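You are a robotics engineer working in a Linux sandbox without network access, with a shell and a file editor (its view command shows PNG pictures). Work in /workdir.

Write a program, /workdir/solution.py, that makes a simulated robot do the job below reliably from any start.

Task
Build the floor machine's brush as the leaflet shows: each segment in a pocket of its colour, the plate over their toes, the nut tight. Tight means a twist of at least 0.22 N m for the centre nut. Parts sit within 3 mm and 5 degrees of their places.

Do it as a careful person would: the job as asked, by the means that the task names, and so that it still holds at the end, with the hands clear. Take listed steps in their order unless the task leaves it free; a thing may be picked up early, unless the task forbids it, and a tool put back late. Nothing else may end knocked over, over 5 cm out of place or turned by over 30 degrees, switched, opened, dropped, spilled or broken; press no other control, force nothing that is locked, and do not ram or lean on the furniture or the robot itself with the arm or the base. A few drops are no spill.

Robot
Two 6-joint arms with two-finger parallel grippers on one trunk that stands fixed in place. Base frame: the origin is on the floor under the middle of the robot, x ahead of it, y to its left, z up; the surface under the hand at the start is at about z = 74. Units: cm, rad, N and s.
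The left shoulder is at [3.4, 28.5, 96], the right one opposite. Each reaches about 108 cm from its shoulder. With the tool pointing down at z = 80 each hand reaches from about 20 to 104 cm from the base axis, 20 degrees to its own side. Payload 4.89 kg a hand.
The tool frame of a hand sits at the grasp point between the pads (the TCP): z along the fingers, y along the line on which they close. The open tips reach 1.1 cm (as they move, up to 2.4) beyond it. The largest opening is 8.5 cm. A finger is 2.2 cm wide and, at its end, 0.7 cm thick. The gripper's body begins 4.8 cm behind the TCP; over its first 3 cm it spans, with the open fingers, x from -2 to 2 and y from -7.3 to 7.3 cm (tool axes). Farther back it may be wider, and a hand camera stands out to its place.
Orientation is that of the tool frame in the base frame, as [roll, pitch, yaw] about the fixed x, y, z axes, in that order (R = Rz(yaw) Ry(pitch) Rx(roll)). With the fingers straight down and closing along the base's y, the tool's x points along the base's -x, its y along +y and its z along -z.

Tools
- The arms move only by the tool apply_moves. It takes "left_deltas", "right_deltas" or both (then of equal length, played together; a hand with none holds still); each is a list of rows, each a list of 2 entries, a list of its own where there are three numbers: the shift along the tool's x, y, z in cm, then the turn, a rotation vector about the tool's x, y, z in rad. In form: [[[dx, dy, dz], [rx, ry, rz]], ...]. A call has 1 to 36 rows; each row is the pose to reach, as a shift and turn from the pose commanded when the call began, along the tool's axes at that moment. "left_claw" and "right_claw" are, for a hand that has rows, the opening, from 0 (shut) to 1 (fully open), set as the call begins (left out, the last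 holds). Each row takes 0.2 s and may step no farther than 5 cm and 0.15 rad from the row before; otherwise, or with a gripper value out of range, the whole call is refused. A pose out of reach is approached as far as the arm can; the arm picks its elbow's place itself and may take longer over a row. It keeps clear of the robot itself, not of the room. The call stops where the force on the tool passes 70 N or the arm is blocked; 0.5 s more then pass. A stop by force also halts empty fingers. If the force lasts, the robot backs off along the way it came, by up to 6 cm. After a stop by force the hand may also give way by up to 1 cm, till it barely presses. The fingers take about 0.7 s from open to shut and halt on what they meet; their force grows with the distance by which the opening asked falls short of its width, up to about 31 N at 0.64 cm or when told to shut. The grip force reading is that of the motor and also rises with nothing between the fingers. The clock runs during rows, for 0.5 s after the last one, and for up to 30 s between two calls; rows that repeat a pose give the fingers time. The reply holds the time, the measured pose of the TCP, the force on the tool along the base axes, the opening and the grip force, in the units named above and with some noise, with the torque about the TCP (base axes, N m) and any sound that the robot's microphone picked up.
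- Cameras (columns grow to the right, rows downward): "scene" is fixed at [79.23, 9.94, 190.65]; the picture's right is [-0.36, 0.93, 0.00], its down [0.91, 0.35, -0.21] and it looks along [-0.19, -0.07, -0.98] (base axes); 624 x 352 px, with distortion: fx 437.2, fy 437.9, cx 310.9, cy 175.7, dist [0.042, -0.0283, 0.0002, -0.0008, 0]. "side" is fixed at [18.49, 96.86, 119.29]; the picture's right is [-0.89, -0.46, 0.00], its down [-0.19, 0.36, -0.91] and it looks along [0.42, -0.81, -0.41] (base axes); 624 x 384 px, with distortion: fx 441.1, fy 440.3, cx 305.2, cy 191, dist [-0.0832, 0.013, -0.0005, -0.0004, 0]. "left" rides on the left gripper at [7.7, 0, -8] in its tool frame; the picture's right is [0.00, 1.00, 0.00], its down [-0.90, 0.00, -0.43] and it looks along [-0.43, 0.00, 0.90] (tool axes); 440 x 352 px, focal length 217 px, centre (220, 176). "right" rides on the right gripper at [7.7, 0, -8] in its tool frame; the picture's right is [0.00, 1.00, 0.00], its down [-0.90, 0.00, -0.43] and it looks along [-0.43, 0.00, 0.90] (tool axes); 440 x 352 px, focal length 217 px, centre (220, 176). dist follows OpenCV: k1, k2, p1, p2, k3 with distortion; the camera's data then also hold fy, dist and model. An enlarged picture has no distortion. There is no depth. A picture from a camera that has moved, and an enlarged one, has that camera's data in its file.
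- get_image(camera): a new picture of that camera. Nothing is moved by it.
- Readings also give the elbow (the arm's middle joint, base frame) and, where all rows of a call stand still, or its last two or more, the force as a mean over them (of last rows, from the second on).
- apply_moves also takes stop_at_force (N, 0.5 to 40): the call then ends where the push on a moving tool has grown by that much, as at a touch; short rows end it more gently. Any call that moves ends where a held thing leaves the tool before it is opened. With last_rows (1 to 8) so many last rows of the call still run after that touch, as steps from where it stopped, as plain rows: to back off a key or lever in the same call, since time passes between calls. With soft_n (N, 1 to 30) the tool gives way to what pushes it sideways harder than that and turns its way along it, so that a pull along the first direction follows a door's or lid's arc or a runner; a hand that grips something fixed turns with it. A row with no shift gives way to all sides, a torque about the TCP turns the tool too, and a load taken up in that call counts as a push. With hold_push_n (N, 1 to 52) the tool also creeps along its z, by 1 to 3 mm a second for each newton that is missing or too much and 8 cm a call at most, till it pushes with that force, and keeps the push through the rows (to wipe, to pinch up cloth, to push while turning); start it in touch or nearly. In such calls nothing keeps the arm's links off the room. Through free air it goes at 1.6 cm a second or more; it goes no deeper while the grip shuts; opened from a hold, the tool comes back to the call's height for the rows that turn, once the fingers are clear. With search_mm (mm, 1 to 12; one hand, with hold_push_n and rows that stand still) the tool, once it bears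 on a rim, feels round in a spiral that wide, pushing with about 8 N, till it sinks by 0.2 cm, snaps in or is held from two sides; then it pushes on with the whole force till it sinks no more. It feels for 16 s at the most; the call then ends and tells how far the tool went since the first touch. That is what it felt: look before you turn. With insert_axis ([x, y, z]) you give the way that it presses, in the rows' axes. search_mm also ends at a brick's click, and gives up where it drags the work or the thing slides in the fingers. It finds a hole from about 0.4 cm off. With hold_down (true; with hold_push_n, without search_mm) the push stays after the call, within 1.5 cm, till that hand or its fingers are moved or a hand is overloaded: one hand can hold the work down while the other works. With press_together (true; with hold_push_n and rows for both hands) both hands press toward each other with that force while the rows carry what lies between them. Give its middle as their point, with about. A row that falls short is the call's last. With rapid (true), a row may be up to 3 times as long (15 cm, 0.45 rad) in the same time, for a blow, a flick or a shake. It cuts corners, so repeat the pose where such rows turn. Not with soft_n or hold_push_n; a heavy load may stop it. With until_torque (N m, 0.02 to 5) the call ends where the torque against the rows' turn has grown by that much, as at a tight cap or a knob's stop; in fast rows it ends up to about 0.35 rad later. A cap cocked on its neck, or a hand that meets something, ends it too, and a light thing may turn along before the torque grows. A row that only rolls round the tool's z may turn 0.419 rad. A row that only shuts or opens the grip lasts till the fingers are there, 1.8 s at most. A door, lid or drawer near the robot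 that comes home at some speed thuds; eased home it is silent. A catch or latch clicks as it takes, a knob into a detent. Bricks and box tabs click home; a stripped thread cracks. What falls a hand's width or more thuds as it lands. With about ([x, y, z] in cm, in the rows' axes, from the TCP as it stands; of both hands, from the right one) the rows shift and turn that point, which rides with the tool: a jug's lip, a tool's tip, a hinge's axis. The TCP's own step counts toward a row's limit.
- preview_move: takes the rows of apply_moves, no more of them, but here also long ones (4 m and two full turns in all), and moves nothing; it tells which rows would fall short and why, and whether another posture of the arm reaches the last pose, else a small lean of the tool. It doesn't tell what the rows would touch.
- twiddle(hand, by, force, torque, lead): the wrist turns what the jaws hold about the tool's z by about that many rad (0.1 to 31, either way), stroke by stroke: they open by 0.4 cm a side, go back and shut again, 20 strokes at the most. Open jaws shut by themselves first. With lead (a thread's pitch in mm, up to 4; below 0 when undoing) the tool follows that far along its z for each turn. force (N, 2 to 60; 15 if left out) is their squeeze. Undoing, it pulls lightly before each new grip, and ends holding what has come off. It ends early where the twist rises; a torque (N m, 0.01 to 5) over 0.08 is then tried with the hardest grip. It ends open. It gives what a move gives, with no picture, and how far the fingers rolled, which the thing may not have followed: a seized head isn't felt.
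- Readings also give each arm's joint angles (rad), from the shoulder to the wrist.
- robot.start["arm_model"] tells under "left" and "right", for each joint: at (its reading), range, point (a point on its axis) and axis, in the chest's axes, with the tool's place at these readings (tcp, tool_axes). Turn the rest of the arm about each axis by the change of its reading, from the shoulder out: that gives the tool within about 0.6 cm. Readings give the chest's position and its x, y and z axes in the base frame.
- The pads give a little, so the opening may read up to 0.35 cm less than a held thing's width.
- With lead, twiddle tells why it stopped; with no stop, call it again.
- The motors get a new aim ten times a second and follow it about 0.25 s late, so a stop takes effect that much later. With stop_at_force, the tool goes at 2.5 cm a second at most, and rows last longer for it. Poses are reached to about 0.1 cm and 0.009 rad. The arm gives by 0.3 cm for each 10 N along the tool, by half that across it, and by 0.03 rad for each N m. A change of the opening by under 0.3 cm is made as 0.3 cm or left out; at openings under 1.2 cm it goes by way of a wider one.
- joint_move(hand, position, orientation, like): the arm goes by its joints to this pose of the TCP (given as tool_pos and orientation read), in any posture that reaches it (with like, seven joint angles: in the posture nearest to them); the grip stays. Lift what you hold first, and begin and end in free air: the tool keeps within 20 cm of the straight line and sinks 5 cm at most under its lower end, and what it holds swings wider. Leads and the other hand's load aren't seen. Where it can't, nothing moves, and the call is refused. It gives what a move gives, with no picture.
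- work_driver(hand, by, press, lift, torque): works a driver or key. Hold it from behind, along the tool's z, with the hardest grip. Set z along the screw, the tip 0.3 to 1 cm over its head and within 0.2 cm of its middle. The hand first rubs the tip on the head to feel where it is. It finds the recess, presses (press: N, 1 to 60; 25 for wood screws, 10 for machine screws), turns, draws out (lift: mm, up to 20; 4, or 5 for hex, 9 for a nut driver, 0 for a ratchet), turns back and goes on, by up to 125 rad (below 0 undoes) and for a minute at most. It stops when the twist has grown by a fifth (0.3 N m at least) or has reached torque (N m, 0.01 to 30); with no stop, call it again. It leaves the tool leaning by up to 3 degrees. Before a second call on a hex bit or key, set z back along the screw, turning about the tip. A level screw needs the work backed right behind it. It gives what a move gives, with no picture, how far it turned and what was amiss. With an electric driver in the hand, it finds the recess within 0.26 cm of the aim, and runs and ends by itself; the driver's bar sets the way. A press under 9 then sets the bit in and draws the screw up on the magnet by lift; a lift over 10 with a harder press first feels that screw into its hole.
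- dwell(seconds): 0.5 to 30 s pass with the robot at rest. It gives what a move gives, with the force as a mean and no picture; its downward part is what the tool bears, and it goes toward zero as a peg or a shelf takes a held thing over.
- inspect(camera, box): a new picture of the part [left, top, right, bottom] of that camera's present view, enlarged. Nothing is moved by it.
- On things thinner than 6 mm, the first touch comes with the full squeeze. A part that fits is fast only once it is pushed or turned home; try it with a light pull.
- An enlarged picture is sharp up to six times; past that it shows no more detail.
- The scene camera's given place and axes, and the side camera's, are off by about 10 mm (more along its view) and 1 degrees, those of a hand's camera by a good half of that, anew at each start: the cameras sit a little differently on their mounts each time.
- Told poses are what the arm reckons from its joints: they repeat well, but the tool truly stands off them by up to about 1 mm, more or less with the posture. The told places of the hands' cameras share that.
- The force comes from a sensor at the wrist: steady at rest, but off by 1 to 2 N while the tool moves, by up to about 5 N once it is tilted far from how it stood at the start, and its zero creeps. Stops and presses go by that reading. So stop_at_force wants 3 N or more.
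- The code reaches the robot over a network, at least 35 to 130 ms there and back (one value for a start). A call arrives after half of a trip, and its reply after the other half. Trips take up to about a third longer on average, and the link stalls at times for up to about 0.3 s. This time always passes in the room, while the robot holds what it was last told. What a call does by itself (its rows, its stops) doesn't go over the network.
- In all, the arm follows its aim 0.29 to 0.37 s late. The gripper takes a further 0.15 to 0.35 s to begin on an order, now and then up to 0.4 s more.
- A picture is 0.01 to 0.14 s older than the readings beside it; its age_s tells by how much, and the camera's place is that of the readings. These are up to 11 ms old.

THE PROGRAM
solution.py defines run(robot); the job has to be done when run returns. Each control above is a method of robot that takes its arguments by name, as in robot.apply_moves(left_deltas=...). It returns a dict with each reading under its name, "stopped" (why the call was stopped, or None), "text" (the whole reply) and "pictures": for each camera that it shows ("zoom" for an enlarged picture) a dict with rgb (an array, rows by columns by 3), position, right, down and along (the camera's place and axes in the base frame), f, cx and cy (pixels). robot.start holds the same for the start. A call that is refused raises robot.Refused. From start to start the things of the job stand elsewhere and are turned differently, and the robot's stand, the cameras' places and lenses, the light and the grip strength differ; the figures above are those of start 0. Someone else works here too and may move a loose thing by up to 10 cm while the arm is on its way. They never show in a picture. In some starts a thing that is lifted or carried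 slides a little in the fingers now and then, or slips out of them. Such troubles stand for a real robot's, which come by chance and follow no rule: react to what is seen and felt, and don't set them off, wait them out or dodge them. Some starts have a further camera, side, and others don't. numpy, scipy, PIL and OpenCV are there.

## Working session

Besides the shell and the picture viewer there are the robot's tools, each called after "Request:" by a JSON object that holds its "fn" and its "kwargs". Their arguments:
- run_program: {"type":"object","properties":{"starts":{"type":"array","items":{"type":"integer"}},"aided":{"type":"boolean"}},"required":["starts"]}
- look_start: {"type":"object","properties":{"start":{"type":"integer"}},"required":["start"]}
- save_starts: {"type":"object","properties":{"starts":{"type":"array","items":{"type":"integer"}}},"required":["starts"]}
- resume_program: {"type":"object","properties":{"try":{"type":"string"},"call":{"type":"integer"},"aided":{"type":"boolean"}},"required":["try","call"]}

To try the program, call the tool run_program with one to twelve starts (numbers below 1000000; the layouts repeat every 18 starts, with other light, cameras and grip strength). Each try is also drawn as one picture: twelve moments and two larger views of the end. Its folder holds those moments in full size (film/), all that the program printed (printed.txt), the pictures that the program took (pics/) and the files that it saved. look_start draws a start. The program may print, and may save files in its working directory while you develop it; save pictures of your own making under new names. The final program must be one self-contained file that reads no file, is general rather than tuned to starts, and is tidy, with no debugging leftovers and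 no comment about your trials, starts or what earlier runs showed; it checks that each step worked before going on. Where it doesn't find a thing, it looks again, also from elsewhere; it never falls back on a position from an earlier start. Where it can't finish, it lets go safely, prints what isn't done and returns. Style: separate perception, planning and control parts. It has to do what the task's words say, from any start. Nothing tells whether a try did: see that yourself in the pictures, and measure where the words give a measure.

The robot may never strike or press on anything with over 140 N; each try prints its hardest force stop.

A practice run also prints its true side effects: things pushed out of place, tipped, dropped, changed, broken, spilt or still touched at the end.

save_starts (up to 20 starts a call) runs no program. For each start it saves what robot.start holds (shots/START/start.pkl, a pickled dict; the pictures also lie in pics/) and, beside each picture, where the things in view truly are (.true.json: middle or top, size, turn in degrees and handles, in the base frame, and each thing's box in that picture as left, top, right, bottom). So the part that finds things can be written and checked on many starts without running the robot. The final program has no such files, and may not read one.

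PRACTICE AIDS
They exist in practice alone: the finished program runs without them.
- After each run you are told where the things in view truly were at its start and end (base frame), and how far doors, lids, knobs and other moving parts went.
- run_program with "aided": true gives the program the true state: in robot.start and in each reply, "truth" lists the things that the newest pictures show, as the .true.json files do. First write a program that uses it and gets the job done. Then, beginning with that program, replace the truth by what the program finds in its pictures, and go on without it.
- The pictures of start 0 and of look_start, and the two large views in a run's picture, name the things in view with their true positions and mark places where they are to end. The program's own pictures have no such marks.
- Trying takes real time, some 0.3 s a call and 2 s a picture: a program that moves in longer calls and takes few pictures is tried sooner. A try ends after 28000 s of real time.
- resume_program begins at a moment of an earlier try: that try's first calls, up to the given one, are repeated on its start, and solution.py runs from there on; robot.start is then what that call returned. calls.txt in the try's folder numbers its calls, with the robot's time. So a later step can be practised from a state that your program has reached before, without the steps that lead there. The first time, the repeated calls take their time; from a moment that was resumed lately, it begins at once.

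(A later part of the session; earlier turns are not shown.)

```bash
cd /workdir && cat src/2_perception.py
```

```text
# ======================================================================================
# Perception
# ======================================================================================

CELL = 0.25
WORK_AREA = (20.0, 125.0, -75.0, 75.0)
ON_TABLE = (3.0, 3.0, 0, 0, 0, 0.5)
SEGMENT_POINTS = np.array(list(itertools.product(np.linspace(-4, 4, 9), (-1, 1), (0.5, 2.5, 4.5))))
CAMERA = make_pose((7.7, 0, -7.95), (0, -0.4456, 0)) @ level_pose(0, 0, 0, math.pi / 2)


def ramp(values, low, high):
    return np.clip((values - low) / (high - low), 0, 1)


def log_colours(rgb):
    return np.log(cv2.GaussianBlur(rgb.astype(np.float32), (0, 0), 0.8) + 6)


def table_tint(rgb):
    """The table's log colour in a wide picture, where it is the one large green surface."""
    logs = log_colours(rgb).reshape(-1, 3)
    green = logs[:, 1] - (logs[:, 0] + logs[:, 2]) / 2
    lit = (logs[:, 1] > math.log(45)) & (np.abs(logs[:, 0] - logs[:, 2]) < 0.5)
    return np.median(logs[lit & (green > np.percentile(green[lit], 92) - 0.05)], axis=0)


def material_maps(rgb, tint):
    """For each material, how surely (0 to 1) each pixel shows it.

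    The plate's bore mirrors the table, so it is greener or darker than what surrounds it.
    """
    red, green, blue = np.moveaxis(log_colours(rgb) - tint.astype(np.float32), 2, 0)
    maps = {"red": ramp(red - green, 0.35, 0.85) * ramp(green - blue, 0.7, 0.4),
            "blue": ramp(blue - red, 0.2, 0.7),
            "brass": ramp(green - blue, 0.1, 0.5) * ramp(red - green, 0.0, 0.12),
            "dark": ramp(green, -0.35, -0.85)}
    plain = ramp(np.abs(red - blue), 0.65, 0.35)
    greenness = green - (red + blue) / 2
    maps["table"] = ramp(greenness, -0.11, -0.02) * plain * ramp(green, -1.0, -0.65)
    maps["grey"] = (1 - maps["table"]) * (1 - maps["red"]) * (1 - maps["blue"])
    bore = 8 * greenness - green
    maps["bore"] = ramp(bore - cv2.GaussianBlur(bore, (0, 0), 14), 0.0, 0.2)
    return maps


def inset_map(mask):
    """Each pixel's distance from the mask's edge or the picture's."""
    return cv2.distanceTransform(np.pad(mask[1:-1, 1:-1], 1), cv2.DIST_L2, 3)


class Picture:
    """One picture with its camera's geometry.

    `told` is the camera's pose as the robot gives it, and `tool` the pose of the hand that it rides on.
    """

    def __init__(self, shot, tint, mount):
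        rgb, self.f = shot["rgb"], shot["f"]
        self.centre = np.array([shot["cx"], shot["cy"]]) - 0.5
        if shot.get("dist") is not None:
            lens = np.array([[self.f, 0, self.centre[0]], [0, shot.get("fy", self.f), self.centre[1]], [0, 0, 1]])
            ideal = lens.copy()
            ideal[1, 1] = self.f
            rgb = cv2.undistort(rgb, lens, np.asarray(shot["dist"], float), None, ideal)
        axes = np.column_stack([shot["right"], shot["down"], shot["along"]])
        self.told = make_pose(shot["position"], Rotation.from_matrix(axes).as_rotvec())
        self.pose, self.tool = self.told @ mount, self.told @ np.linalg.inv(CAMERA)
        self.maps = material_maps(rgb, tint)
        self.inset = inset_map(np.ones(rgb.shape[:2], np.uint8))

    def cover(self, shapes, margin=0.0):
        """The pixels that these placed shapes cover."""
        mask = np.zeros(self.inset.shape, np.uint8)
        for shape in shapes:
            depths = (shape.corners - self.pose[:3, 3]) @ self.pose[:3, 2] - 1
            ahead, behind = depths > 0, depths <= 0
            shares = (depths[ahead, None] / (depths[ahead, None] - depths[behind]))[..., None]
            cuts = shape.corners[ahead, None] * (1 - shares) + shape.corners[behind] * shares
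            corners = np.vstack([shape.corners[ahead], cuts.reshape(-1, 3)])
            if len(corners):
                hull = cv2.convexHull(np.round(self.project(corners)).astype(np.int32))
                cv2.fillConvexPoly(mask, hull, 1)
                scale = self.pixels_per_cm(shape.corners[ahead].mean(axis=0))
                cv2.polylines(mask, [hull], True, 1, 1 + int(2 * margin * scale))
        return mask > 0

    def without(self, shapes, margin=0.25):
        """The picture less what these placed shapes cover."""
        rest = copy.copy(self)
        rest.inset = np.minimum(self.inset, inset_map(np.uint8(~self.cover(shapes, margin))))
        return rest

    def project(self, points, camera=None):
        local = transform(np.linalg.inv(self.pose if camera is None else camera), points)
        return self.centre + self.f * local[..., :2] / np.maximum(local[..., 2:], 0.1)

    def shows(self, pixels, border=0):
        column, row = np.moveaxis(np.clip(pixels + 0.5, 0, np.array(self.inset.shape[::-1]) - 1).astype(int), -1, 0)
        return self.inset[row, column] > border

    def sample(self, image, pixels):
        """The image's values at a 2-d array of pixel places; 0 outside the picture."""
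        return cv2.remap(image, np.clip(pixels, -9, 9999).astype(np.float32), None, cv2.INTER_LINEAR)

    def pixels_per_cm(self, point):
        return self.f / max((point - self.pose[:3, 3]) @ self.pose[:3, 2], 1.0)


class PlanView:
    """A picture laid out on a level plane; rows run along the base's x, columns along its y."""

    def __init__(self, picture, height):
        self.picture, self.height, self.origin = picture, height, np.array(WORK_AREA[::2])
        x, y = np.meshgrid(np.arange(*WORK_AREA[:2], CELL), np.arange(*WORK_AREA[2:], CELL), indexing="ij")
        self.points = np.dstack([x, y, np.full_like(x, height)])
        self.pixels = picture.project(self.points)
        self.seen = picture.shows(self.pixels).astype(np.float32)

    def __getitem__(self, material):
        return self.picture.sample(self.picture.maps[material], self.pixels) * self.seen

    def ring_mean(self, image, inner, outer):
        """At each cell, the image's mean over the seen part of a ring around it, and that part's share."""
        steps = np.arange(-int(outer / CELL), int(outer / CELL) + 1) * CELL
        radii = np.hypot(*np.meshgrid(steps, steps))
        kernel = ((radii >= inner) & (radii <= outer)).astype(np.float32)
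        total, share = (cv2.filter2D(layer, -1, kernel / kernel.sum(), borderType=cv2.BORDER_CONSTANT)
                        for layer in (image, self.seen))
        return total / np.maximum(share, 0.05), share

    def table_top(self):
        """The cells within the outline of all that is seen of the table."""
        mask = cv2.erode(np.uint8(self["table"] > 0.8), np.ones((7, 7), np.uint8))
        if mask.any():
            cv2.fillConvexPoly(mask, cv2.convexHull(cv2.findNonZero(mask)), 1)
        return mask > 0

    def silhouette(self, shapes, pose, corner=(0, 0), size=None):
        """The cells that a thing covers, in a window of the view."""
        mask, eye = np.zeros(size or self.seen.shape, np.uint8), self.picture.pose[:3, 3]
        for shape in shapes:
            rays = transform(pose, shape.corners) - eye
            cast = eye[:2] + rays[:, :2] * (self.height - eye[2]) / np.minimum(rays[:, 2:], -1.0)
            cells = ((cast - self.origin) / CELL - corner)[:, ::-1]
            cv2.fillConvexPoly(mask, cv2.convexHull(np.round(cells * 16).astype(np.int32)), 1, shift=4)
        return mask


def best_cell(scores):
    return np.unravel_index(np.argmax(scores), scores.shape)


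# ---- Fitting a thing's outline to the edges in pictures ----

def outline_samples(picture, shapes, pose):
    """Yields, for each shape, visible points on its outline (in the thing's frame) and their outward normals."""
    pixels = [picture.project(transform(pose, shape.corners)).astype(np.float32) for shape in shapes]
    hulls = [cv2.convexHull(corners, returnPoints=False).ravel() for corners in pixels]
    scale = picture.pixels_per_cm(pose[:3, 3])
    sides = []
    for corners, hull in zip(pixels, hulls):
        along = corners[np.roll(hull, -1)] - corners[hull]
        normals = along[:, ::-1] * (1, -1) / np.maximum(np.linalg.norm(along, axis=1, keepdims=True), 1e-6)
        sides.append((normals, np.sum(normals * corners[hull], axis=1), np.linalg.norm(along, axis=1)))
    for index, (shape, hull) in enumerate(zip(shapes, hulls)):
        if len(hull) < 3:
            continue
        normals, _, lengths = sides[index]
        ends = np.cumsum(lengths)
        places = np.linspace(0, ends[-1], int(np.clip(ends[-1] / max(2.5, 0.12 * scale), 12, 300)), endpoint=False)
        side = np.searchsorted(ends, places, side="right")
        part = (1 - (ends[side] - places) / lengths[side])[:, None]
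        points = shape.corners[hull[side]] * (1 - part) + shape.corners[np.roll(hull, -1)[side]] * part
        spots = picture.project(transform(pose, points))
        keep = picture.shows(spots, 4)
        for other, (other_normals, offsets, _) in zip(shapes, sides):
            if other is not shape and other.name not in ("rim", "body"):
                margin = 1 + scale * (other.sigma if other.sigma > shape.sigma else 0)
                keep &= np.max(spots @ other_normals.T - offsets, axis=1) > margin
        if keep.any():
            yield shape, points[keep], normals[side][keep]


def find_edges(picture, shape, spots, normals, reach):
    """How far out along each normal the shape's edge lies (pixels), and whether one was found."""
    step, span = 0.5, 5
    offsets = np.arange(-int(reach / step) - span, int(reach / step) + span + 1) * step
    lines = spots[:, None] + normals[:, None] * offsets[None, :, None]
    inside = picture.sample(picture.maps[shape.inside], lines)
    outside = picture.sample(picture.maps[shape.outside], lines) if shape.outside else 1 - inside
    kernel = np.r_[np.ones(span), 0, -np.ones(span)].astype(np.float32)[None] / (2 * span)
    response = cv2.filter2D((inside - outside) * picture.shows(lines), -1, kernel)[:, span - 1:1 - span]
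    offsets = offsets[span - 1:1 - span]
    peak = 1 + np.argmax((response * (1 - 0.3 * (offsets / reach) ** 2))[:, 1:-1], axis=1)
    before, here, after = (response[np.arange(len(spots)), peak + k] for k in (-1, 0, 1))
    fraction = np.clip(0.5 * (after - before) / np.maximum(2 * here - before - after, 1e-4), -1, 1)
    return offsets[peak] + step * fraction, here > (0.52 if shape.outside == "table" else 0.35)


@dataclass
class Fit:
    """A fitted pose; for each shape, how many outline points were looked for and how many agree."""

    pose: np.ndarray
    sought: dict
    agreed: dict

    def support(self, *names):
        """The share of these shapes' visible outline that lies on edges of the picture."""
        sought, agreed = (sum(n for name, n in counts.items() if name.startswith(names))
                          for counts in (self.sought, self.agreed))
        return agreed / max(sought, 8)


def fit_outline(pictures, shapes, guess, freedom, reach=1.0):
    """Moves a thing from `guess` till its outline lies on the pictures' edges, sought within `reach`.

    `freedom` is the expected error of the guess along and about the thing's axes; 0 holds one fixed.
    """
    free = np.flatnonzero(freedom)
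    prior = np.diag(1 / np.asarray(freedom, float)[free] ** 2)
    change = np.zeros(6)

    def moved(by):
        return guess @ make_pose(by[:3], by[3:])

    for width in reach * np.array([1, 1, 0.6, 0.35, 0.2, 0.12, 0.12]):
        pose, nudged = moved(change), [moved(change + 1e-4 * np.eye(6)[axis]) for axis in free]
        normal_matrix, gradient = prior.copy(), -prior @ change[free]
        sought, agreed = {}, {}
        for picture in pictures:
            for shape, points, normals in outline_samples(picture, shapes, pose):
                world = transform(pose, points)
                spots, scale = picture.project(world), picture.pixels_per_cm(world.mean(axis=0))
                sigma = math.hypot(shape.sigma * scale, 0.3)
                window = max(width * scale, 2.5 * sigma, 3.0)
                misses, found = find_edges(picture, shape, spots, normals, window)
                slopes = np.column_stack([np.sum((picture.project(transform(other, points)) - spots) * normals, axis=1)
                                          for other in nudged]) / 1e-4
                weights = found / (1 + (misses / max(0.35 * window, sigma)) ** 2) ** 2 / sigma ** 2
                normal_matrix += slopes.T @ (slopes * weights[:, None])
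                gradient += slopes.T @ (weights * misses)
                close = found & (np.abs(misses) < max(2 * sigma, 0.08 * scale, 1.2))
                sought[shape.name] = sought.get(shape.name, 0) + len(points)
                agreed[shape.name] = agreed.get(shape.name, 0) + int(close.sum())
        change[free] += np.linalg.solve(normal_matrix, gradient)
    return Fit(moved(change), sought, agreed)


# ---- Finding things ----

def find_disc(picture, height):
    """The disc's pose, roughly: a large round patch on the table with red and blue spokes. Or None."""
    view = PlanView(picture, height)
    table = view["table"]
    within, share = view.ring_mean(table, 0, DISC_RADIUS - 0.5)
    beside, _ = view.ring_mean(table, DISC_RADIUS + 0.5, DISC_RADIUS + 2)
    scores = (beside - 4 * within) * (share > 0.6)
    cell = best_cell(scores)
    offsets = view.points[..., :2] - view.points[cell][:2]
    spokes = np.abs(np.linalg.norm(offsets, axis=2) - MARK_RADIUS) < 2.5
    angles = np.arctan2(offsets[spokes][:, 1], offsets[spokes][:, 0])
    wave = np.mean((view["red"] - view["blue"])[spokes] * np.exp(4j * angles))
    if scores[cell] < 0.3 or abs(wave) < 0.04:
        return None
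    return level_pose(*view.points[cell], np.angle(wave) / 4)


def find_leaflet(pictures, table):
    """The leaflet's pose, from where its lower edge and sides stand out against the table. Or None."""
    lower = [((0, v, 0), (-1, 0, 0)) for v in np.linspace(-19, 19, 10)]
    sides = [((u * LEAFLET_SLANT, side * LEAFLET_HALF_WIDTH, u * LEAFLET_HEIGHT), (0, side, 0))
             for u in np.linspace(0.04, 0.3, 5) for side in (-1, 1)]
    points, outward = (np.array(column, float) for column in zip(*lower, *sides))
    places = np.array(list(itertools.product(np.arange(55, 120, 1.0), np.arange(-45, 45, 1.0), [table])))
    best, best_score = None, 0.45
    for yaw in np.radians(np.arange(-24, 25, 4)):
        turn, edges = level_pose(0, 0, 0, yaw), 0.0
        for picture in pictures:
            inner, outer = (picture.project(places[:, None] + transform(turn, points + 1.2 * way * outward))
                            for way in (-1, 1))
            edges = np.maximum(edges, picture.sample(1 - picture.maps["table"] - picture.maps["dark"], inner)
                               * picture.sample(picture.maps["table"], outer))
        scores = edges.mean(axis=1)
        if scores.max() > best_score:
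            best, best_score = level_pose(*places[scores.argmax()], yaw), scores.max()
    return None if best is None else fit_outline(pictures, [LEAFLET_BOARD], best, (2, 2, 0, 0, 0, 0.1), 2.0).pose


def find_plate(picture, floor):
    view = PlanView(picture, floor + 0.3)
    within, share = view.ring_mean(view["grey"], 0, PLATE_RADIUS - 0.4)
    beside, _ = view.ring_mean(view["table"], PLATE_RADIUS + 0.3, PLATE_RADIUS + 1.3)
    scores = (beside - 3 * (1 - within)) * (share > 0.9)
    cell = best_cell(scores)
    if scores[cell] < 0.3:
        return []
    fit = fit_outline([picture], [PLATE_RIM], level_pose(*view.points[cell][:2], floor), (2, 2, 0, 0, 0, 0))
    return [Part("plate", fit.pose, fit.support("rim") + scores[cell])] if fit.support("rim") > 0.5 else []


def find_nut(picture, floor):
    view = PlanView(picture, floor + NUT_HEIGHT)
    brass, _ = view.ring_mean(view["brass"], 0, BRASS_RADIUS + 0.1)
    body, share = view.ring_mean(view["grey"] * (1 - view["brass"]), 0.9, 1.5)
    dark, _ = view.ring_mean(view["dark"], 0.9, 1.5)
    beside, _ = view.ring_mean(view["table"] + view["red"] + view["blue"], 3.0, 4.0)
    scores = brass * body * (0.3 + dark) * ramp(beside, 0.3, 0.7) * (share > 0.9)
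    cell = best_cell(scores)
    if scores[cell] < 0.04:
        return []
    fit = fit_outline([picture], shapes_of("nut"), level_pose(*view.points[cell][:2], floor), (1, 1, 0, 0, 0, 0), 0.5)
    return [Part("nut", fit.pose, fit.support("body") + scores[cell])] if fit.support("body") > 0.3 else []


def rough_segments(view, blob, cell, shapes, floor):
    """The two poses near this cell in which a segment best covers the blob and little beside it."""
    half, slack = 36, 12
    wide = half + slack
    window = np.pad(view.seen * (2.0 * blob - 1), wide)[cell[0]:cell[0] + 2 * wide + 1, cell[1]:cell[1] + 2 * wide + 1]
    tries = []
    for yaw in np.arange(12) * math.pi / 12:
        pose = level_pose(*view.points[cell][:2], floor, yaw)
        cover = view.silhouette(shapes, pose, np.array(cell) - half, (2 * half + 1,) * 2).astype(np.float32)
        template = 1.4 * cover - 0.4 * cv2.dilate(cover, np.ones((7, 7), np.uint8))
        scores = cv2.matchTemplate(window.astype(np.float32), template, cv2.TM_CCORR)
        tries.append((scores.max(), shifted(pose, (*(np.array(best_cell(scores)) - slack) * CELL, 0))))
    first, *others = [pose for _, pose in sorted(tries, key=lambda entry: -entry[0])]
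    return first, next(pose for pose in others if abs(wrap(yaw_of(pose) - yaw_of(first), math.pi)) > 0.6)


def rate_segment(view, blob, colour, guess):
    """The segment fitted from this guess and rated by its cover and edges, or None if the picture belies it."""
    shapes = segment_shapes(colour)
    fit = fit_outline([view.picture], shapes, guess, ON_TABLE, 1.2)
    cover = view.silhouette(shapes, fit.pose)
    halo = cv2.dilate(cover, np.ones((7, 7), np.uint8))
    overlap = np.sum(cover & blob) / max(np.sum((cover | (blob & halo)) * view.seen), 1)
    in_view = np.mean(view.picture.shows(view.picture.project(transform(fit.pose, SEGMENT_POINTS))))
    rating = overlap + 0.3 * fit.support("block", "toe") + 0.5 * in_view
    return Part(colour, fit.pose, rating) if rating > 1.33 and in_view > 0.6 else None


def find_segments(picture, colour, floor):
    view = PlanView(picture, floor + 2)
    blob = cv2.morphologyEx((view[colour] > 0.5).astype(np.uint8), cv2.MORPH_CLOSE, np.ones((3, 3), np.uint8))
    labels, stats = cv2.connectedComponentsWithStats(blob)[1:3]
    blob &= stats[labels, cv2.CC_STAT_AREA] * CELL ** 2 < 250
    near_table, _ = view.ring_mean(view["table"], 4, 16)
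    thickness = cv2.distanceTransform(blob, cv2.DIST_L2, 3) * CELL * (near_table > 0.15)
    rated = []
    for _ in range(14):
        cell = best_cell(thickness)
        if thickness[cell] < 1.05:
            break
        for rough in rough_segments(view, blob, cell, segment_shapes(colour), floor):
            rated += filter(None, (rate_segment(view, blob, colour, guess)
                                   for guess in (rough, rough @ level_pose(2 * BLOCK_MIDDLE, 0, 0, math.pi))))
        cv2.circle(thickness, (int(cell[1]), int(cell[0])), int(4.5 / CELL), 0, -1)
    found, taken = [], np.zeros_like(blob)
    for part in sorted(rated, key=lambda part: -part.rating):
        cover = view.silhouette(segment_shapes(colour), part.pose)
        if np.sum(cover & taken) < 0.3 * np.sum(cover):
            found.append(part)
            taken |= cover
    return found


def find_parts(picture, kind, floor):
    if kind in COLOURS:
        return find_segments(picture, kind, floor)
    return (find_plate if kind == "plate" else find_nut)(picture, floor)


def is_gone(picture, part):
    """Whether the picture shows bare table where the part should be."""
    pixels = picture.project(part.middle + cylinder(1.2, 0.0, sides=8))[None]
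    return bool(picture.shows(pixels, 3).all() and picture.sample(picture.maps["table"], pixels).min() > 0.6)


# ---- Finding a part that may lie anyhow ----

def tumbled_shapes(kind):
    """The shapes by which a part is known whatever lies behind it; the first has its material."""
    return [replace(shape, outside=None) for shape in shapes_of(kind)] + [PLATE_HOLE] * (kind == "plate")


class Evidence:
    """What one picture tells of a lost part.

    It speaks for a place that shows the part's material where nothing known accounts for that, and
    against a place that shows something else and is not screened by a known thing.
    """

    def __init__(self, picture, kind, known):
        material = tumbled_shapes(kind)[0].inside
        expected, self.screen = np.zeros((2, *picture.inset.shape), np.float32)
        for shape in sorted(known, key=lambda shape: (round(shape.corners[:, 2].max()), shape.inside == material)):
            cover = picture.cover([shape], 0.35 * (shape.inside == material))
            expected[cover], self.screen[cover] = shape.inside == material, shape.corners[:, 2].max()
        shown, visible = picture.maps[material], picture.inset > 0
        self.pro = cv2.morphologyEx(shown * (1 - expected) * visible, cv2.MORPH_OPEN, np.ones((3, 3), np.uint8))
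        self.pro += 6 * (picture.maps["brass"] > 0.8) * visible * (kind == "nut")
        self.con = (1 - shown) * visible
        self.picture = picture.without([shape for shape in known if shape.inside == material and kind in COLOURS])
        self.blurred = np.dstack([cv2.GaussianBlur(self.pro, (0, 0), 2), cv2.GaussianBlur(self.con, (0, 0), 2), self.screen])

    def weigh(self, points):
        """From -1 to 1, how well the part could be at each of a 2-d array of points."""
        pro, con, screen = np.moveaxis(self.picture.sample(self.blurred, self.picture.project(points)), -1, 0)
        return pro - con * (points[..., 2] > screen - 0.3)

    def rays(self, around, random, count=24):
        """The directions of some lines of sight that speak for the part near this point."""
        picture = self.picture
        pixels = np.argwhere(self.pro > 0.5)[:, ::-1]
        pixels = pixels[np.linalg.norm(pixels - picture.project(around), axis=1) < 7 * picture.pixels_per_cm(around)]
        pixels = random.permutation(pixels)[:count]
        return np.column_stack([(pixels - picture.centre) / picture.f, np.ones(len(pixels))]) @ picture.pose[:3, :3].T

    def rate(self, part):
        """How much of what speaks for the part there it covers, less what speaks against it, up to 1."""
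        cover = self.picture.cover(part.shapes)
        nearby = self.pro[self.picture.cover(part.shapes, 1.2)].sum()
        against = self.con[cover & (self.screen < part.middle[2] + 0.3)].sum()
        return (self.pro[cover].sum() - against) / max(nearby, 0.25 * cover.sum(), 1)

    def area_over(self, disc):
        """The area on and close to the disc that speaks for the part, in square cm."""
        cover = self.picture.cover(placed(disc_shapes()[:1], disc), 2.0)
        return self.pro[cover].sum() / self.picture.pixels_per_cm(disc[:3, 3] + 3 * UP) ** 2

    def spots(self, floor, disc):
        """The two places on the table or the disc that speak most for the part."""
        view = PlanView(self.picture, floor + 2)
        on_disc = np.linalg.norm(view.points - disc[:3, 3], axis=2) < DISC_RADIUS
        pro = self.picture.sample(self.pro, view.pixels) * (view.table_top() | on_disc)
        scores = np.multiply(*view.ring_mean(pro, 0, 1.3)) + 0.3 * view.ring_mean(pro, 0, 3.5)[0]
        found = []
        while len(found) < 2 and scores.max() > 0.6:
            found.append(view.points[best_cell(scores)])
            scores[np.linalg.norm(view.points - found[-1], axis=2) < 7] = 0
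        return found


def sift_poses(evidences, kind, around, floor):
    """A few unlike poses near a point that suit the evidence best, found by many random descents at once."""
    random, middle = np.random.default_rng(0), middle_of(kind)
    corners = np.vstack([shape.corners for shape in shapes_of(kind)]) - middle
    ends = corners[random.integers(len(corners), size=(2, 48))]
    points = 0.94 * np.vstack([corners[::math.ceil(len(corners) / 24)], 0.7 * ends[0] + 0.3 * ends[1]])

    half = np.quantile(np.abs(corners), 0.8, axis=0)
    sights = [(evidence.picture.pose[:3, 3], ray) for evidence in evidences for ray in evidence.rays(around, random)]
    if not sights:
        return []
    eyes, rays = np.transpose(sights, (1, 0, 2))

    def score(turns, places):
        axes = turns.as_matrix()
        spread = points @ axes.transpose(0, 2, 1) + places[:, None]
        suited = np.mean([evidence.weigh(spread) for evidence in evidences], axis=(0, 2))
        slopes = rays @ axes + 1e-9
        passing, within = (places[:, None] - eyes) @ axes / slopes, half / np.abs(slopes)
        missed = (passing - within).max(axis=2) - (passing + within).min(axis=2)
        covered = np.mean(1 / (1 + np.maximum(missed, 0)), axis=1)
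        return suited + covered - 0.5 * np.maximum(floor - spread[..., 2].min(axis=1), 0)

    turns = Rotation.from_quat(random.normal(size=(2400, 4)))
    places = around + random.normal(size=(len(turns), 3)) * 2.5
    scores = score(turns, places)
    for stride in np.geomspace(1.6, 0.15, 48):
        steps = random.normal(size=(2, len(scores), 3)) * stride
        new_turns, new_places = Rotation.from_rotvec(0.25 * steps[0]) * turns, places + 0.6 * steps[1]
        new_scores = score(new_turns, new_places)
        better = new_scores > scores
        scores = np.maximum(scores, new_scores)
        keep = np.argsort(-scores)[:math.ceil(0.93 * len(scores))]
        turns = Rotation.from_quat(np.where(better[:, None], new_turns.as_quat(), turns.as_quat())[keep])
        places, scores = np.where(better[:, None], new_places, places)[keep], scores[keep]
    poses, axes = [], slice(0 if kind in COLOURS else 2, 3)
    for turn, place in zip(turns.as_rotvec(), places):
        pose = make_pose(place, turn)
        if all(np.abs(np.diag(relative(other, pose))[axes]).min() < 0.95 or spacing(other, pose) > 1 for other in poses):
            poses.append(pose)
    flips = math.pi * np.vstack([np.zeros(3), np.eye(3)])[:4 if kind in COLOURS else 2]
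    return [pose @ make_pose(turn=flip) @ make_pose(-middle) for pose in poses[:4] for flip in flips]


def ring_poses(pictures, around):
    """Upright and leaning poses of the nut that put its ring where the pictures agree best on brass."""
    grid = around + np.mgrid[-6:6:0.25, -6:6:0.25, -3:7:0.25].reshape(3, 48, -1).transpose(1, 2, 0)
    brass = sum(picture.sample(cv2.GaussianBlur(picture.maps["brass"], (0, 0), 2), picture.project(grid))
                for picture in pictures)
    leans = [np.zeros(3), *cylinder(0.6, 0, sides=6)]
    return [make_pose(grid[best_cell(brass)], lean) @ make_pose((0, 0, -NUT_HEIGHT)) for lean in leans]


def fit_tumbled(evidences, kind, guess):
    """The part fitted to several pictures with all six freedoms, and rated by its cover and edges."""
    pictures, shapes = [evidence.picture for evidence in evidences], tumbled_shapes(kind)
    fit = fit_outline(pictures, shapes, guess, (1, 1, 1, 0.3, 0.3, 0.3), 0.8)
    part = Part(kind, fit.pose, surveyed=True, fallen=True)
    edges = 0.3 * fit.support("block", "toe", "hole") + 0.6 * fit.support("ring")
    part.rating = np.mean([evidence.rate(part) for evidence in evidences]) + edges
    return part


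def locate_part(evidences, kind, around, floor):
    """The part that several pictures show near a point, however it lies. Or None."""
    guesses = sift_poses(evidences, kind, around, floor)
    if kind == "nut":
        guesses += ring_poses([evidence.picture for evidence in evidences], around)
    best = max((fit_tumbled(evidences, kind, guess) for guess in guesses), key=lambda part: part.rating, default=None)
    return best if best and best.rating > (0.6 if best.is_segment else 0.75) else None


# ---- Measuring closely ----

def calibrate_camera(pictures, discs):
    """A hand camera's true pose in its told frame, from pictures of the empty disc and its rough pose in each.

    Returns that pose, the disc's pose, and the remaining misfit in pixels.
    """
    marks = np.array([mark_shape(pocket).corners.mean(axis=0) for pocket in POCKETS])
    sightings = []
    for picture, disc in zip(pictures, discs):
        fit = fit_outline([picture], disc_shapes(), disc, (2, 2, 2, 0.03, 0.03, 0.2), 1.0)
        fit = fit_outline([picture], disc_shapes()[1:], fit.pose, (1, 1, 1, 0.03, 0.03, 0.1), 0.3)
        seen = marks[[fit.support(f"mark {pocket}") > 0.6 for pocket in POCKETS]]
        sightings.append((picture, seen, picture.project(transform(fit.pose, seen))))

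    def unpack(values):
        return make_pose(values[:3], values[3:6]), discs[0] @ level_pose(*values[6:])

    def misses(values):
        mount, disc = unpack(values)
        errors = [(picture.project(transform(disc, seen), picture.told @ mount) - pixels).ravel()
                  for picture, seen, pixels in sightings]
        return np.concatenate([*errors, 0.3 * values[:3] / 0.6, 0.3 * values[3:6] / 0.01])

    result = least_squares(misses, np.zeros(10))
    enough = sum(len(seen) >= 4 for _, seen, _ in sightings) >= 4
    return (*unpack(result.x), float(np.std(result.fun)) if enough else math.inf)


def fit_held(picture, kind, guess, freedom):
    """Fits a part in the hand to what shows of it there: a segment's near end, the plate's hole, the nut's ring."""
    shapes = {"plate": [PLATE_HOLE], "nut": [NUT_RING]}.get(kind) or segment_shapes(kind)
    return fit_outline([picture], shapes, guess, freedom, 0.5)
```

```bash
cd /workdir && cat dev/make.sh dev/spy.py dev/tr.sh; ls runs | tail -30
```

```text
#!/bin/bash
cd /workdir; cat src/[0-9]_*.py > solution.py
if [ "$1" != final ]; then cat dev/spy.py >> solution.py; if [ -n "$1" ]; then echo "_DROPS = $1" >> solution.py; fi; fi
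python -c "import ast;ast.parse(open('solution.py').read())"; python -m pyflakes solution.py 2>/dev/null; wc -l solution.py


# ---------------------------------------------------------------- development tracer
import pickle as _pickle, time as _time, traceback as _traceback
np.set_printoptions(precision=2, suppress=True, linewidth=200)
_LOG, _TRACE, _STATE = [], [], {"n": 0, "t": 0, "truth": None, "pic": 0, "job": None, "picks": 0, "carry": 0}
_DROPS = None
def _show(T): return np.r_[T[:3, 3], turn_of(T)]
def _say(*a):
    _TRACE.append(f"[{_STATE['n']} {_STATE['t']:.0f}s] " + " ".join(str(x) for x in a))
def _near(word, pose):
    ts = [t for t in _STATE["truth"] or () if word in t["name"]]
    t = min(ts, key=lambda t: np.hypot(*(pose[:2, 3] - t["centre"][:2])), default=None)
    return t and (t["centre"], t["yaw"], t["tilt"])
def _word(kind): return "segment" if kind in COLOURS else kind
def _pp(T): return f"({T[0,3]:.2f},{T[1,3]:.2f},{T[2,3]:.2f},{math.degrees(yaw_of(T)):.1f})"
def _pc(p):
    c = transform(p.pose, [0, 0, 2.55 if p.is_segment else 0.8])
    return f"({c[0]:.2f},{c[1]:.2f},{c[2]:.2f},y{math.degrees(yaw_of(p.pose)):.0f},t{math.degrees(math.acos(min(1, p.pose[2, 2]))):.0f})"
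class _Spy:
    def __init__(self, robot):
        self._r = robot; self.start = robot.start; self.Refused = robot.Refused
        self._rng = np.random.default_rng(int(robot.start["pictures"]["left"]["rgb"].sum()) % 100000 + (_DROPS or {}).get("seed", 0))
        self._left = dict((_DROPS or {}).get("count", {}))
    def apply_moves(self, **k):
        job = _STATE["job"]; side = "left" if "left_deltas" in k else "right"; arm = job and job.arms[side]
        rows = k[side + "_deltas"]
        _over = [i for i, row in enumerate(rows[:-2]) if i and 4 < spacing(arm.pose @ make_pose(*row), job.world.disc) < 17] if _DROPS and arm and arm.load is not None else []
        if _DROPS and arm and arm.load is not None and set(k) <= {side + "_deltas", "stop_at_force"} and not job.plan.relay and self._left.get(arm.load.kind, 0) > 0 \
                and len(job.world.filled) >= _DROPS.get("filled", 0) and len(rows) > 4 and self._rng.random() < _DROPS["over" if _over else "chance"]:
            self._left[arm.load.kind] -= 1
            cut = int(self._rng.integers(1, len(rows) - 2))
            if _over: cut = int(self._rng.choice(_over))
            lead = max(cut - 2, 0); first = np.eye(4)
            _say("DEVDROP", arm.load.kind, cut, len(rows))
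            if lead:
                self._call("apply_moves", **{**k, side + "_deltas": rows[:lead]}); first = make_pose(*rows[lead - 1])
            rest = [relative(first, make_pose(*row)) for row in rows[lead:lead + (5 if len(k) == 1 else 1)]]
            self._call("apply_moves", **{side + "_deltas": [[r[:3, 3].tolist(), turn_of(r).tolist()] for r in rest], side + "_claw": 0.75})
            self._call("apply_moves", **{side + "_deltas": [STILL] * 2 + [[(make_pose(turn=turn_of(arm.pose))[:3, :3].T @ (4 * UP)).tolist(), [0, 0, 0]]] * 3})
            return self._call("apply_moves", **{side + "_deltas": [STILL] * 5, side + "_claw": 0.0})
        return self._call("apply_moves", **k)
    def __getattr__(self, name):
        return lambda **k: self._call(name, **k)
    def _call(self, name, **k):
        rep = getattr(self._r, name)(**k)
        _STATE["n"] += 1; _STATE["t"] = rep.get("time", _STATE["t"])
        if rep.get("pictures"): _STATE["truth"] = rep.get("truth")
        _LOG.append((name, k, {a: b for a, b in rep.items() if a != "pictures"},
                     {c: {a: (b if a != "rgb" else cv2.imencode(".png", b)[1]) for a, b in p.items()} for c, p in (rep.get("pictures") or {}).items()}))
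        side = k.get("hand") or ("left" if "left_deltas" in k else "right")
        if name in ("apply_moves", "twiddle") and (rep["stopped"] or len(k) > 2):
            _say("  ", name, {a: b for a, b in k.items() if "deltas" not in a and a not in ("insert_axis", "hand", "lead")}, rep[side + "_tool_pos"], "w", rep[side + "_width"], (rep["stopped"] or "").replace("the force on the tool changed by as much as was asked; the commanded pose now lies on the row's line, as far along as the tool got", "force")[:110], rep.get("fingers rolled", ""))
        extra = [l for l in rep["text"].split("\n") if "sound" in l.lower() or "heard" in l.lower()]
        if extra: _say("   SOUND", extra)
        return rep
def _wrap(owner, name, after=None, before=None):
    inner = getattr(owner, name) if not isinstance(owner, dict) else owner[name]
    def outer(*a, **k):
        if before: before(*a, **k)
        result = inner(*a, **k)
        if after: after(result, *a, **k)
        return result
    owner.__setitem__(name, outer) if isinstance(owner, dict) else setattr(owner, name, outer)
_SNAP = {}
def _snap(job, *a, **k): _SNAP[_STATE["n"]] = _pickle.dumps({key: [vars(p).copy() for p in v] if key == "loose" else v for key, v in vars(job.world).items()})
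def _lean(T): return round(math.degrees(lean_of(T)))
_wrap(globals(), "calibrate_camera", lambda r, *a: _say("calib", np.round(_show(r[0]), 3).tolist(), _pp(r[1]), round(r[2], 2), _near("disc", r[1])))
_wrap(globals(), "fit_held", lambda r, pic, kind, guess, *a: _say("held", (100 * _show(relative(guess, r.pose)))[:2].round().astype(int), round(r.support("block", "toe", "hole", "ring"), 2), _pp(r.pose), _near(_word(kind), r.pose)))
_wrap(Job, "get_bearings", lambda r, job: _say("world", _pp(job.world.leaflet), [(p.kind, _pp(p.pose)) for p in job.world.loose]))
_wrap(globals(), "find_parts", lambda r, *a: _say("seen", [(p.kind, _pp(p.pose), round(float(p.rating), 2), _near(_word(p.kind), p.pose)) for p in r]) if r and _STATE.get("on") else None)
_wrap(Job, "get_bearings", lambda r, job: _STATE.update(on=True))
_wrap(Job, "scan", before=lambda job, kind, place, doubtful=False: _say("SCAN", kind, np.round(place[:2]), doubtful))
_wrap(Job, "survey", before=lambda job, arm, kind, spot, pics: _say("SURVEY", kind, np.round(spot, 1)))
_wrap(Job, "evidence", before=_snap)
_wrap(Job, "advance", before=_snap)
_wrap(Planner, "next_plan", before=_snap)
_wrap(globals(), "locate_part", lambda r, *a: _say("LOCATED", r and (r.kind, _pc(r), round(float(r.rating), 2), _near(_word(r.kind), r.pose))))
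_wrap(Evidence, "rate", lambda r, *a: _STATE.setdefault("inplace", []).append(round(float(r), 2)))
_wrap(Evidence, "area_over", lambda r, *a: _STATE.setdefault("inplace", []).append(f"A{r:.1f}"))
_wrap(Job, "check_segments", lambda r, job: _say("checked", _STATE.pop("inplace", None)), before=lambda job: _STATE.pop("inplace", None))
_wrap(Job, "measure_disc", lambda r, job, *a: _say("disc", r, _pp(job.world.disc), _near("disc", job.world.disc)))
_wrap(Job, "sight_part", before=lambda job, arm: _say("PICK", job.plan.part.kind, _pc(job.plan.part), job.plan.side, "pocket", job.plan.pocket, "relay" * job.plan.relay, "w", job.plan.grip.width, "lean", _lean(job.plan.grasp), _lean(job.plan.rest @ job.plan.grip.held), "up" if job.plan.rest[2, 2] > 0.5 else "side", round(job.plan.cost, 1)))
_wrap(Arm, "take", lambda r, arm, grip: _say("took", r, arm.width) if not (r and grip.suits_assembly) else None)
_wrap(Planner, "free_spot", lambda r, *a: _say("spot", r is not None and _pp(r)))
_wrap(Job, "press_home", lambda r, job, arm, place, *a: _say("home", r, np.round(relative(place, arm.pose @ arm.load.pose)[:3, 3], 2)))
_wrap(Job, "feel_top", lambda r, job, kind, *a: _say("FELT", kind, round(r, 2)))
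_wrap(Arm, "feel_for_hole", before=lambda *a: _say("SPIRAL"))
_print = print
def print(*a):
    _say("SAY", *a)
    if not str(a[0]).startswith("Setback"): _print(*a)
_run = run
def run(robot):
    t0 = _time.time()
    _wrap(Job, "build", before=lambda job: _STATE.update(job=job))
    try:
        _run(_Spy(robot))
    except Exception:
        print(_traceback.format_exc()[-900:])
    open("trace.txt", "w").write("\n".join(_TRACE) + "\n")
    _pickle.dump({"log": _LOG, "snap": _SNAP, "arms": {s: (a.mount, a.tint) for s, a in _STATE["job"].arms.items()} if _STATE["job"] else None}, open("log.pkl", "wb"))
    print(f"calls {_STATE['n']} robot {_STATE['t']:.0f}s real {_time.time() - t0:.0f}s")
#!/bin/bash
# tr.sh RUN [from-pattern] [grep-pattern] [lines]
grep -v _claw /workdir/runs/$1/trace.txt | sed -E 's/ [0-9]+s\]/]/; s/SAY Setback with a (\w+) part/!\1/; s/ pocket / p/' | awk "/${2:-.}/{f=1} f" | grep -E "${3:-DEVDROP|LOCATED|SAY|!|FELT|took|SPIRAL|relay}" | cut -c1-${W:-125} | head -${4:-60}
013_start10
013_start12
013_start13
013_start14
013_start15
013_start16
013_start17
013_start2
014_start0
014_start1
014_start13
014_start14
014_start16
014_start17
014_start2
014_start7
015_start18
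015_start20
015_start22
015_start24
015_start26
015_start29
016_start19
016_start21
016_start23
016_start25
016_start27
016_start30
016_start32
016_start34
```

```bash
cd /workdir && grep -n "PICK nut" runs/016_start19/trace.txt; awk '/PICK nut/{f=1} f' runs/016_start19/trace.txt | cut -c1-220 | head -40; echo; awk '/PICK plate/{f=1} f' runs/016_start21/trace.txt | cut -c1-220 | head -50
```

```text
320:[644 1515s] PICK nut (67.00,-31.17,74.76,y0,t0) right pocket None  w 3.7 lean 0 0 up 2.5
333:[670 1602s] PICK nut (68.00,-33.00,74.76,y0,t0) right pocket None  w 3.7 lean 0 0 up 2.4
[644 1515s] PICK nut (67.00,-31.17,74.76,y0,t0) right pocket None  w 3.7 lean 0 0 up 2.5
[647 1522s] seen [('nut', '(67.01,-31.30,73.96,0.0)', 1.9, ([67.0, -31.3, 74.8], 94.0, 0))]
[652 1533s] held [12  3] 1.0 (67.05,-31.29,81.93,-0.2) ([67.1, -31.3, 82.7], 89.0, 0)
[656 1546s] disc True (61.75,-3.74,75.36,0.9) ([61.9, -3.7, 76.5], 1.0, 0)
[659 1552s]    apply_moves {'stop_at_force': 7} [61.75, -3.66, 81.56] w 3.51 stopped in row 7 (right hand): force 
[659 1552s] SPIRAL
[660 1569s]    apply_moves {'hold_push_n': 9, 'search_mm': 3} [61.96, -3.85, 81.48] w 3.51  
[661 1571s]    apply_moves {'stop_at_force': 12} [61.96, -3.87, 81.47] w 3.51 stopped in row 6 (right hand): force 
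[661 1571s] home False [ 0.31 -0.06  0.35]
[663 1572s] held [29 12] 1.0 (62.20,-4.07,82.02,-22.9) ([62.0, -4.0, 82.6], 67.0, 0)
[663 1572s] SAY Setback with a nut part: it has slid in the fingers
[663 1572s] spot (68.00,-33.00,73.96,0.0)
[668 1598s]    apply_moves {'stop_at_force': 4} [68.06, -32.98, 76.93] w 3.51 stopped in row 12 (right hand): force 
[670 1602s] PICK nut (68.00,-33.00,74.76,y0,t0) right pocket None  w 3.7 lean 0 0 up 2.4
[672 1603s] seen [('nut', '(68.04,-32.99,73.96,0.0)', 1.86, ([68.1, -33.0, 74.8], 90.0, 0))]
[677 1614s] held [-8 -5] 1.0 (67.95,-33.04,81.96,-0.2) ([68.0, -33.0, 82.8], 90.0, 0)
[681 1627s] disc True (61.69,-4.17,75.36,0.5) ([61.9, -4.2, 76.5], 0.0, 0)
[684 1632s]    apply_moves {'stop_at_force': 7} [61.87, -4.12, 82.05] w 3.51 stopped in row 3 (right hand): force 
[684 1632s] home False [ 0.03 -0.03  0.91]
[686 1634s] held [57 22] 0.61 (62.45,-4.16,82.06,-22.8) ([61.9, -4.1, 82.0], 67.0, 0)
[686 1634s] SAY Setback with a nut part: it has slid in the fingers
[686 1634s] spot (68.00,-33.00,73.96,0.0)
[687 1641s]    apply_moves {} [63.58, -11.92, 84.74] w 0.0 stopped in row 13 (right hand): the held thing left the tool; the commanded pose is now the measured one 
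[687 1641s] SAY Setback with a nut part: it slipped out of the fingers
[687 1641s] SCAN nut [ 63. -12.] True
[690 1646s] disc True (61.54,-4.27,75.36,0.4) ([61.7, -4.2, 76.5], 0.0, 0)
[690 1646s] SCAN nut [ 54. -26.] False
[692 1649s] disc True (61.59,-4.12,75.36,0.6) ([61.7, -4.2, 76.5], 0.0, 0)
[692 1649s] SCAN nut [ 57. -49.] False
[694 1652s] disc False (61.59,-4.12,75.36,0.6) ([61.7, -4.2, 76.5], 0.0, 0)
[694 1652s] SCAN nut [ 80. -49.] False
[696 1655s] disc False (61.59,-4.12,75.36,0.6) ([61.7, -4.2, 76.5], 0.0, 0)
[696 1655s] SCAN nut [ 80. -29.] False
[698 1658s] disc False (61.59,-4.12,75.36,0.6) ([61.7, -4.2, 76.5], 0.0, 0)
[698 1658s] SCAN nut [54. 18.] False
[701 1666s] disc True (61.58,-4.36,75.36,1.3) ([61.7, -4.2, 76.5], 0.0, 0)
[701 1666s] SURVEY nut [51.  -8.8 76. ]
[708 1683s] LOCATED None
[708 1683s] SURVEY nut [ 66.  -18.5  76. ]
[715 1704s] LOCATED None

[318 737s] PICK plate (82.25,25.69,74.79,y0,t0) left pocket None  w 3.2 lean 0 0 up 1.6
[321 744s] seen [('plate', '(82.15,25.72,73.99,0.0)', 1.99, ([82.2, 25.6, 74.8], -150.0, 0))]
[326 754s] held [0 2] 1.0 (82.18,25.72,81.97,0.1) ([82.2, 25.6, 82.8], -149.0, 0)
[328 757s] disc True (65.82,-8.70,75.39,0.8) ([65.9, -8.7, 76.5], -89.0, 0)
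[331 764s]    apply_moves {'stop_at_force': 7} [65.87, -8.76, 80.66] w 3.15 stopped in row 16 (left hand): force 
[331 764s] SPIRAL
[332 769s]    apply_moves {'hold_push_n': 9, 'search_mm': 3} [65.68, -8.77, 79.05] w 3.04 stopped in row 20 (left hand): it sank and bears again, or is held from two sides; the commanded pose is now t 
[332 769s] home True [-0.16  0.03 -0.03]
[336 780s] PICK nut (56.28,-42.31,74.79,y0,t0) right pocket None  w 3.7 lean 0 0 up 2.0
[339 786s] seen [('nut', '(56.14,-42.39,73.99,0.0)', 1.93, ([56.3, -42.4, 74.8], 50.0, 0))]
[344 796s] held [-3  0] 1.0 (56.10,-42.38,82.00,0.2) ([56.3, -42.4, 82.9], 50.0, 0)
[346 799s] disc True (65.66,-8.78,75.39,1.0) ([65.9, -8.7, 76.5], -89.0, 0)
[349 805s]    apply_moves {'stop_at_force': 7} [65.84, -8.72, 81.16] w 3.57 stopped in row 12 (right hand): force 
[349 805s] home True [0.04 0.04 0.01]
[350 870s]    twiddle {'by': 20, 'force': 15, 'torque': 0.32} [65.87, -8.72, 80.92] w 5.36  15.708
[352 937s]    twiddle {'by': 20, 'force': 15, 'torque': 0.32} [65.86, -8.76, 80.65] w 5.36  15.708
[354 986s]    twiddle {'by': 20, 'force': 15, 'torque': 0.32} [65.87, -8.77, 80.52] w 5.24 the twist at the wrist rose to the torque asked for 6.318
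[356 1001s]    twiddle {'by': 20, 'force': 15, 'torque': 0.32} [65.86, -8.75, 80.44] w 5.36 the twist at the wrist rose to the torque asked for 0.0
[361 1014s]    apply_moves {'stop_at_force': 4} [65.79, -8.85, 81.71] w 0.0 stopped in row 12 (right hand): force 
[362 1015s] FELT nut -0.09
[363 1019s] SAY The brush is built.
```

```bash
cd /workdir && grep -h -E "slid|slipped" runs/01[2-6]*/trace.txt | sed -E 's/^\[[0-9]+ [0-9]+s\] //' | sort | uniq -c; ls runs | wc -l; du -sh runs; df -h /workdir | tail -1
```

```text
     19 SAY Setback with a blue part: it has slid in the fingers
     23 SAY Setback with a blue part: it slipped out of the fingers
     10 SAY Setback with a nut part: it has slid in the fingers
     14 SAY Setback with a nut part: it slipped out of the fingers
      9 SAY Setback with a plate part: it has slid in the fingers
     27 SAY Setback with a plate part: it slipped out of the fingers
     35 SAY Setback with a red part: it has slid in the fingers
     21 SAY Setback with a red part: it slipped out of the fingers
53
2.2G	runs
/dev/vda        252G  3.7G   78G   5% /
```

```bash
cd /workdir && grep -h -E "FELT" runs/*/trace.txt | sed -E 's/^\[[0-9]+ [0-9]+s\] //' | awk '{a[$2]=a[$2]" "$3} END{for(k in a) print k, a[k]}' | cut -c1-600; echo; for f in runs/01[1-6]*/trace.txt; do awk -v f=$f '/PICK/{k=$4} /home /{if(k=="nut") print f, (s?"SPIRAL":""), $0; s=0} /SPIRAL/{s=1}' $f; done | cut -c6-100 | awk '{print $2,$3,$4,$5,$6,$7,$8,$9,$10}' | sed -E 's/\[[0-9]+ [0-9]+s\]//' | tr '\n' ';'
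```

```text
nut  -0.01 -0.03 -0.05 -0.03 -0.09 -0.01 -0.07 -0.05 -0.03 -0.04 -0.04
red  -0.03 -0.05 -0.07 -0.05
plate  0.03
blue  -0.05 -0.06

 home True [-0.04 0. 0.05]  ; home True [ 0.04 -0.01 0.05] ; home True [0.04 0.03 0.07]  ; home True [-0.03 0. 0.07]  ; home True [-0.02 -0.05 0.08]  ; home True [-0.01 0. 0.03]  ; home True [-0.03 0.02 0.09]  ; home True [ 0.02 -0.02 0.08] ; home True [-0.01 0.03 0.07]  ; home True [-0.01 0.08 -0.01]  ; home True [-0.05 0.03 0.04]  ; home True [ 0.02 -0.06 0.06] ;SPIRAL  home False [ 0.31 -0.06 0.35]; home False [ 0.03 -0.03 0.91] ; home True [0.04 0.04 0.01]  ;SPIRAL  home True [ 0.25 0.22 -0.03];SPIRAL  home True [-0.2 0.02 0.06] ; home True [0.04 0.04 0.03]  ; home True [-0.05 -0.04 0.05]  ; home True [ 0.06 -0.02 0.03] ; home True [ 0.03 -0.03 0.02] ;
```

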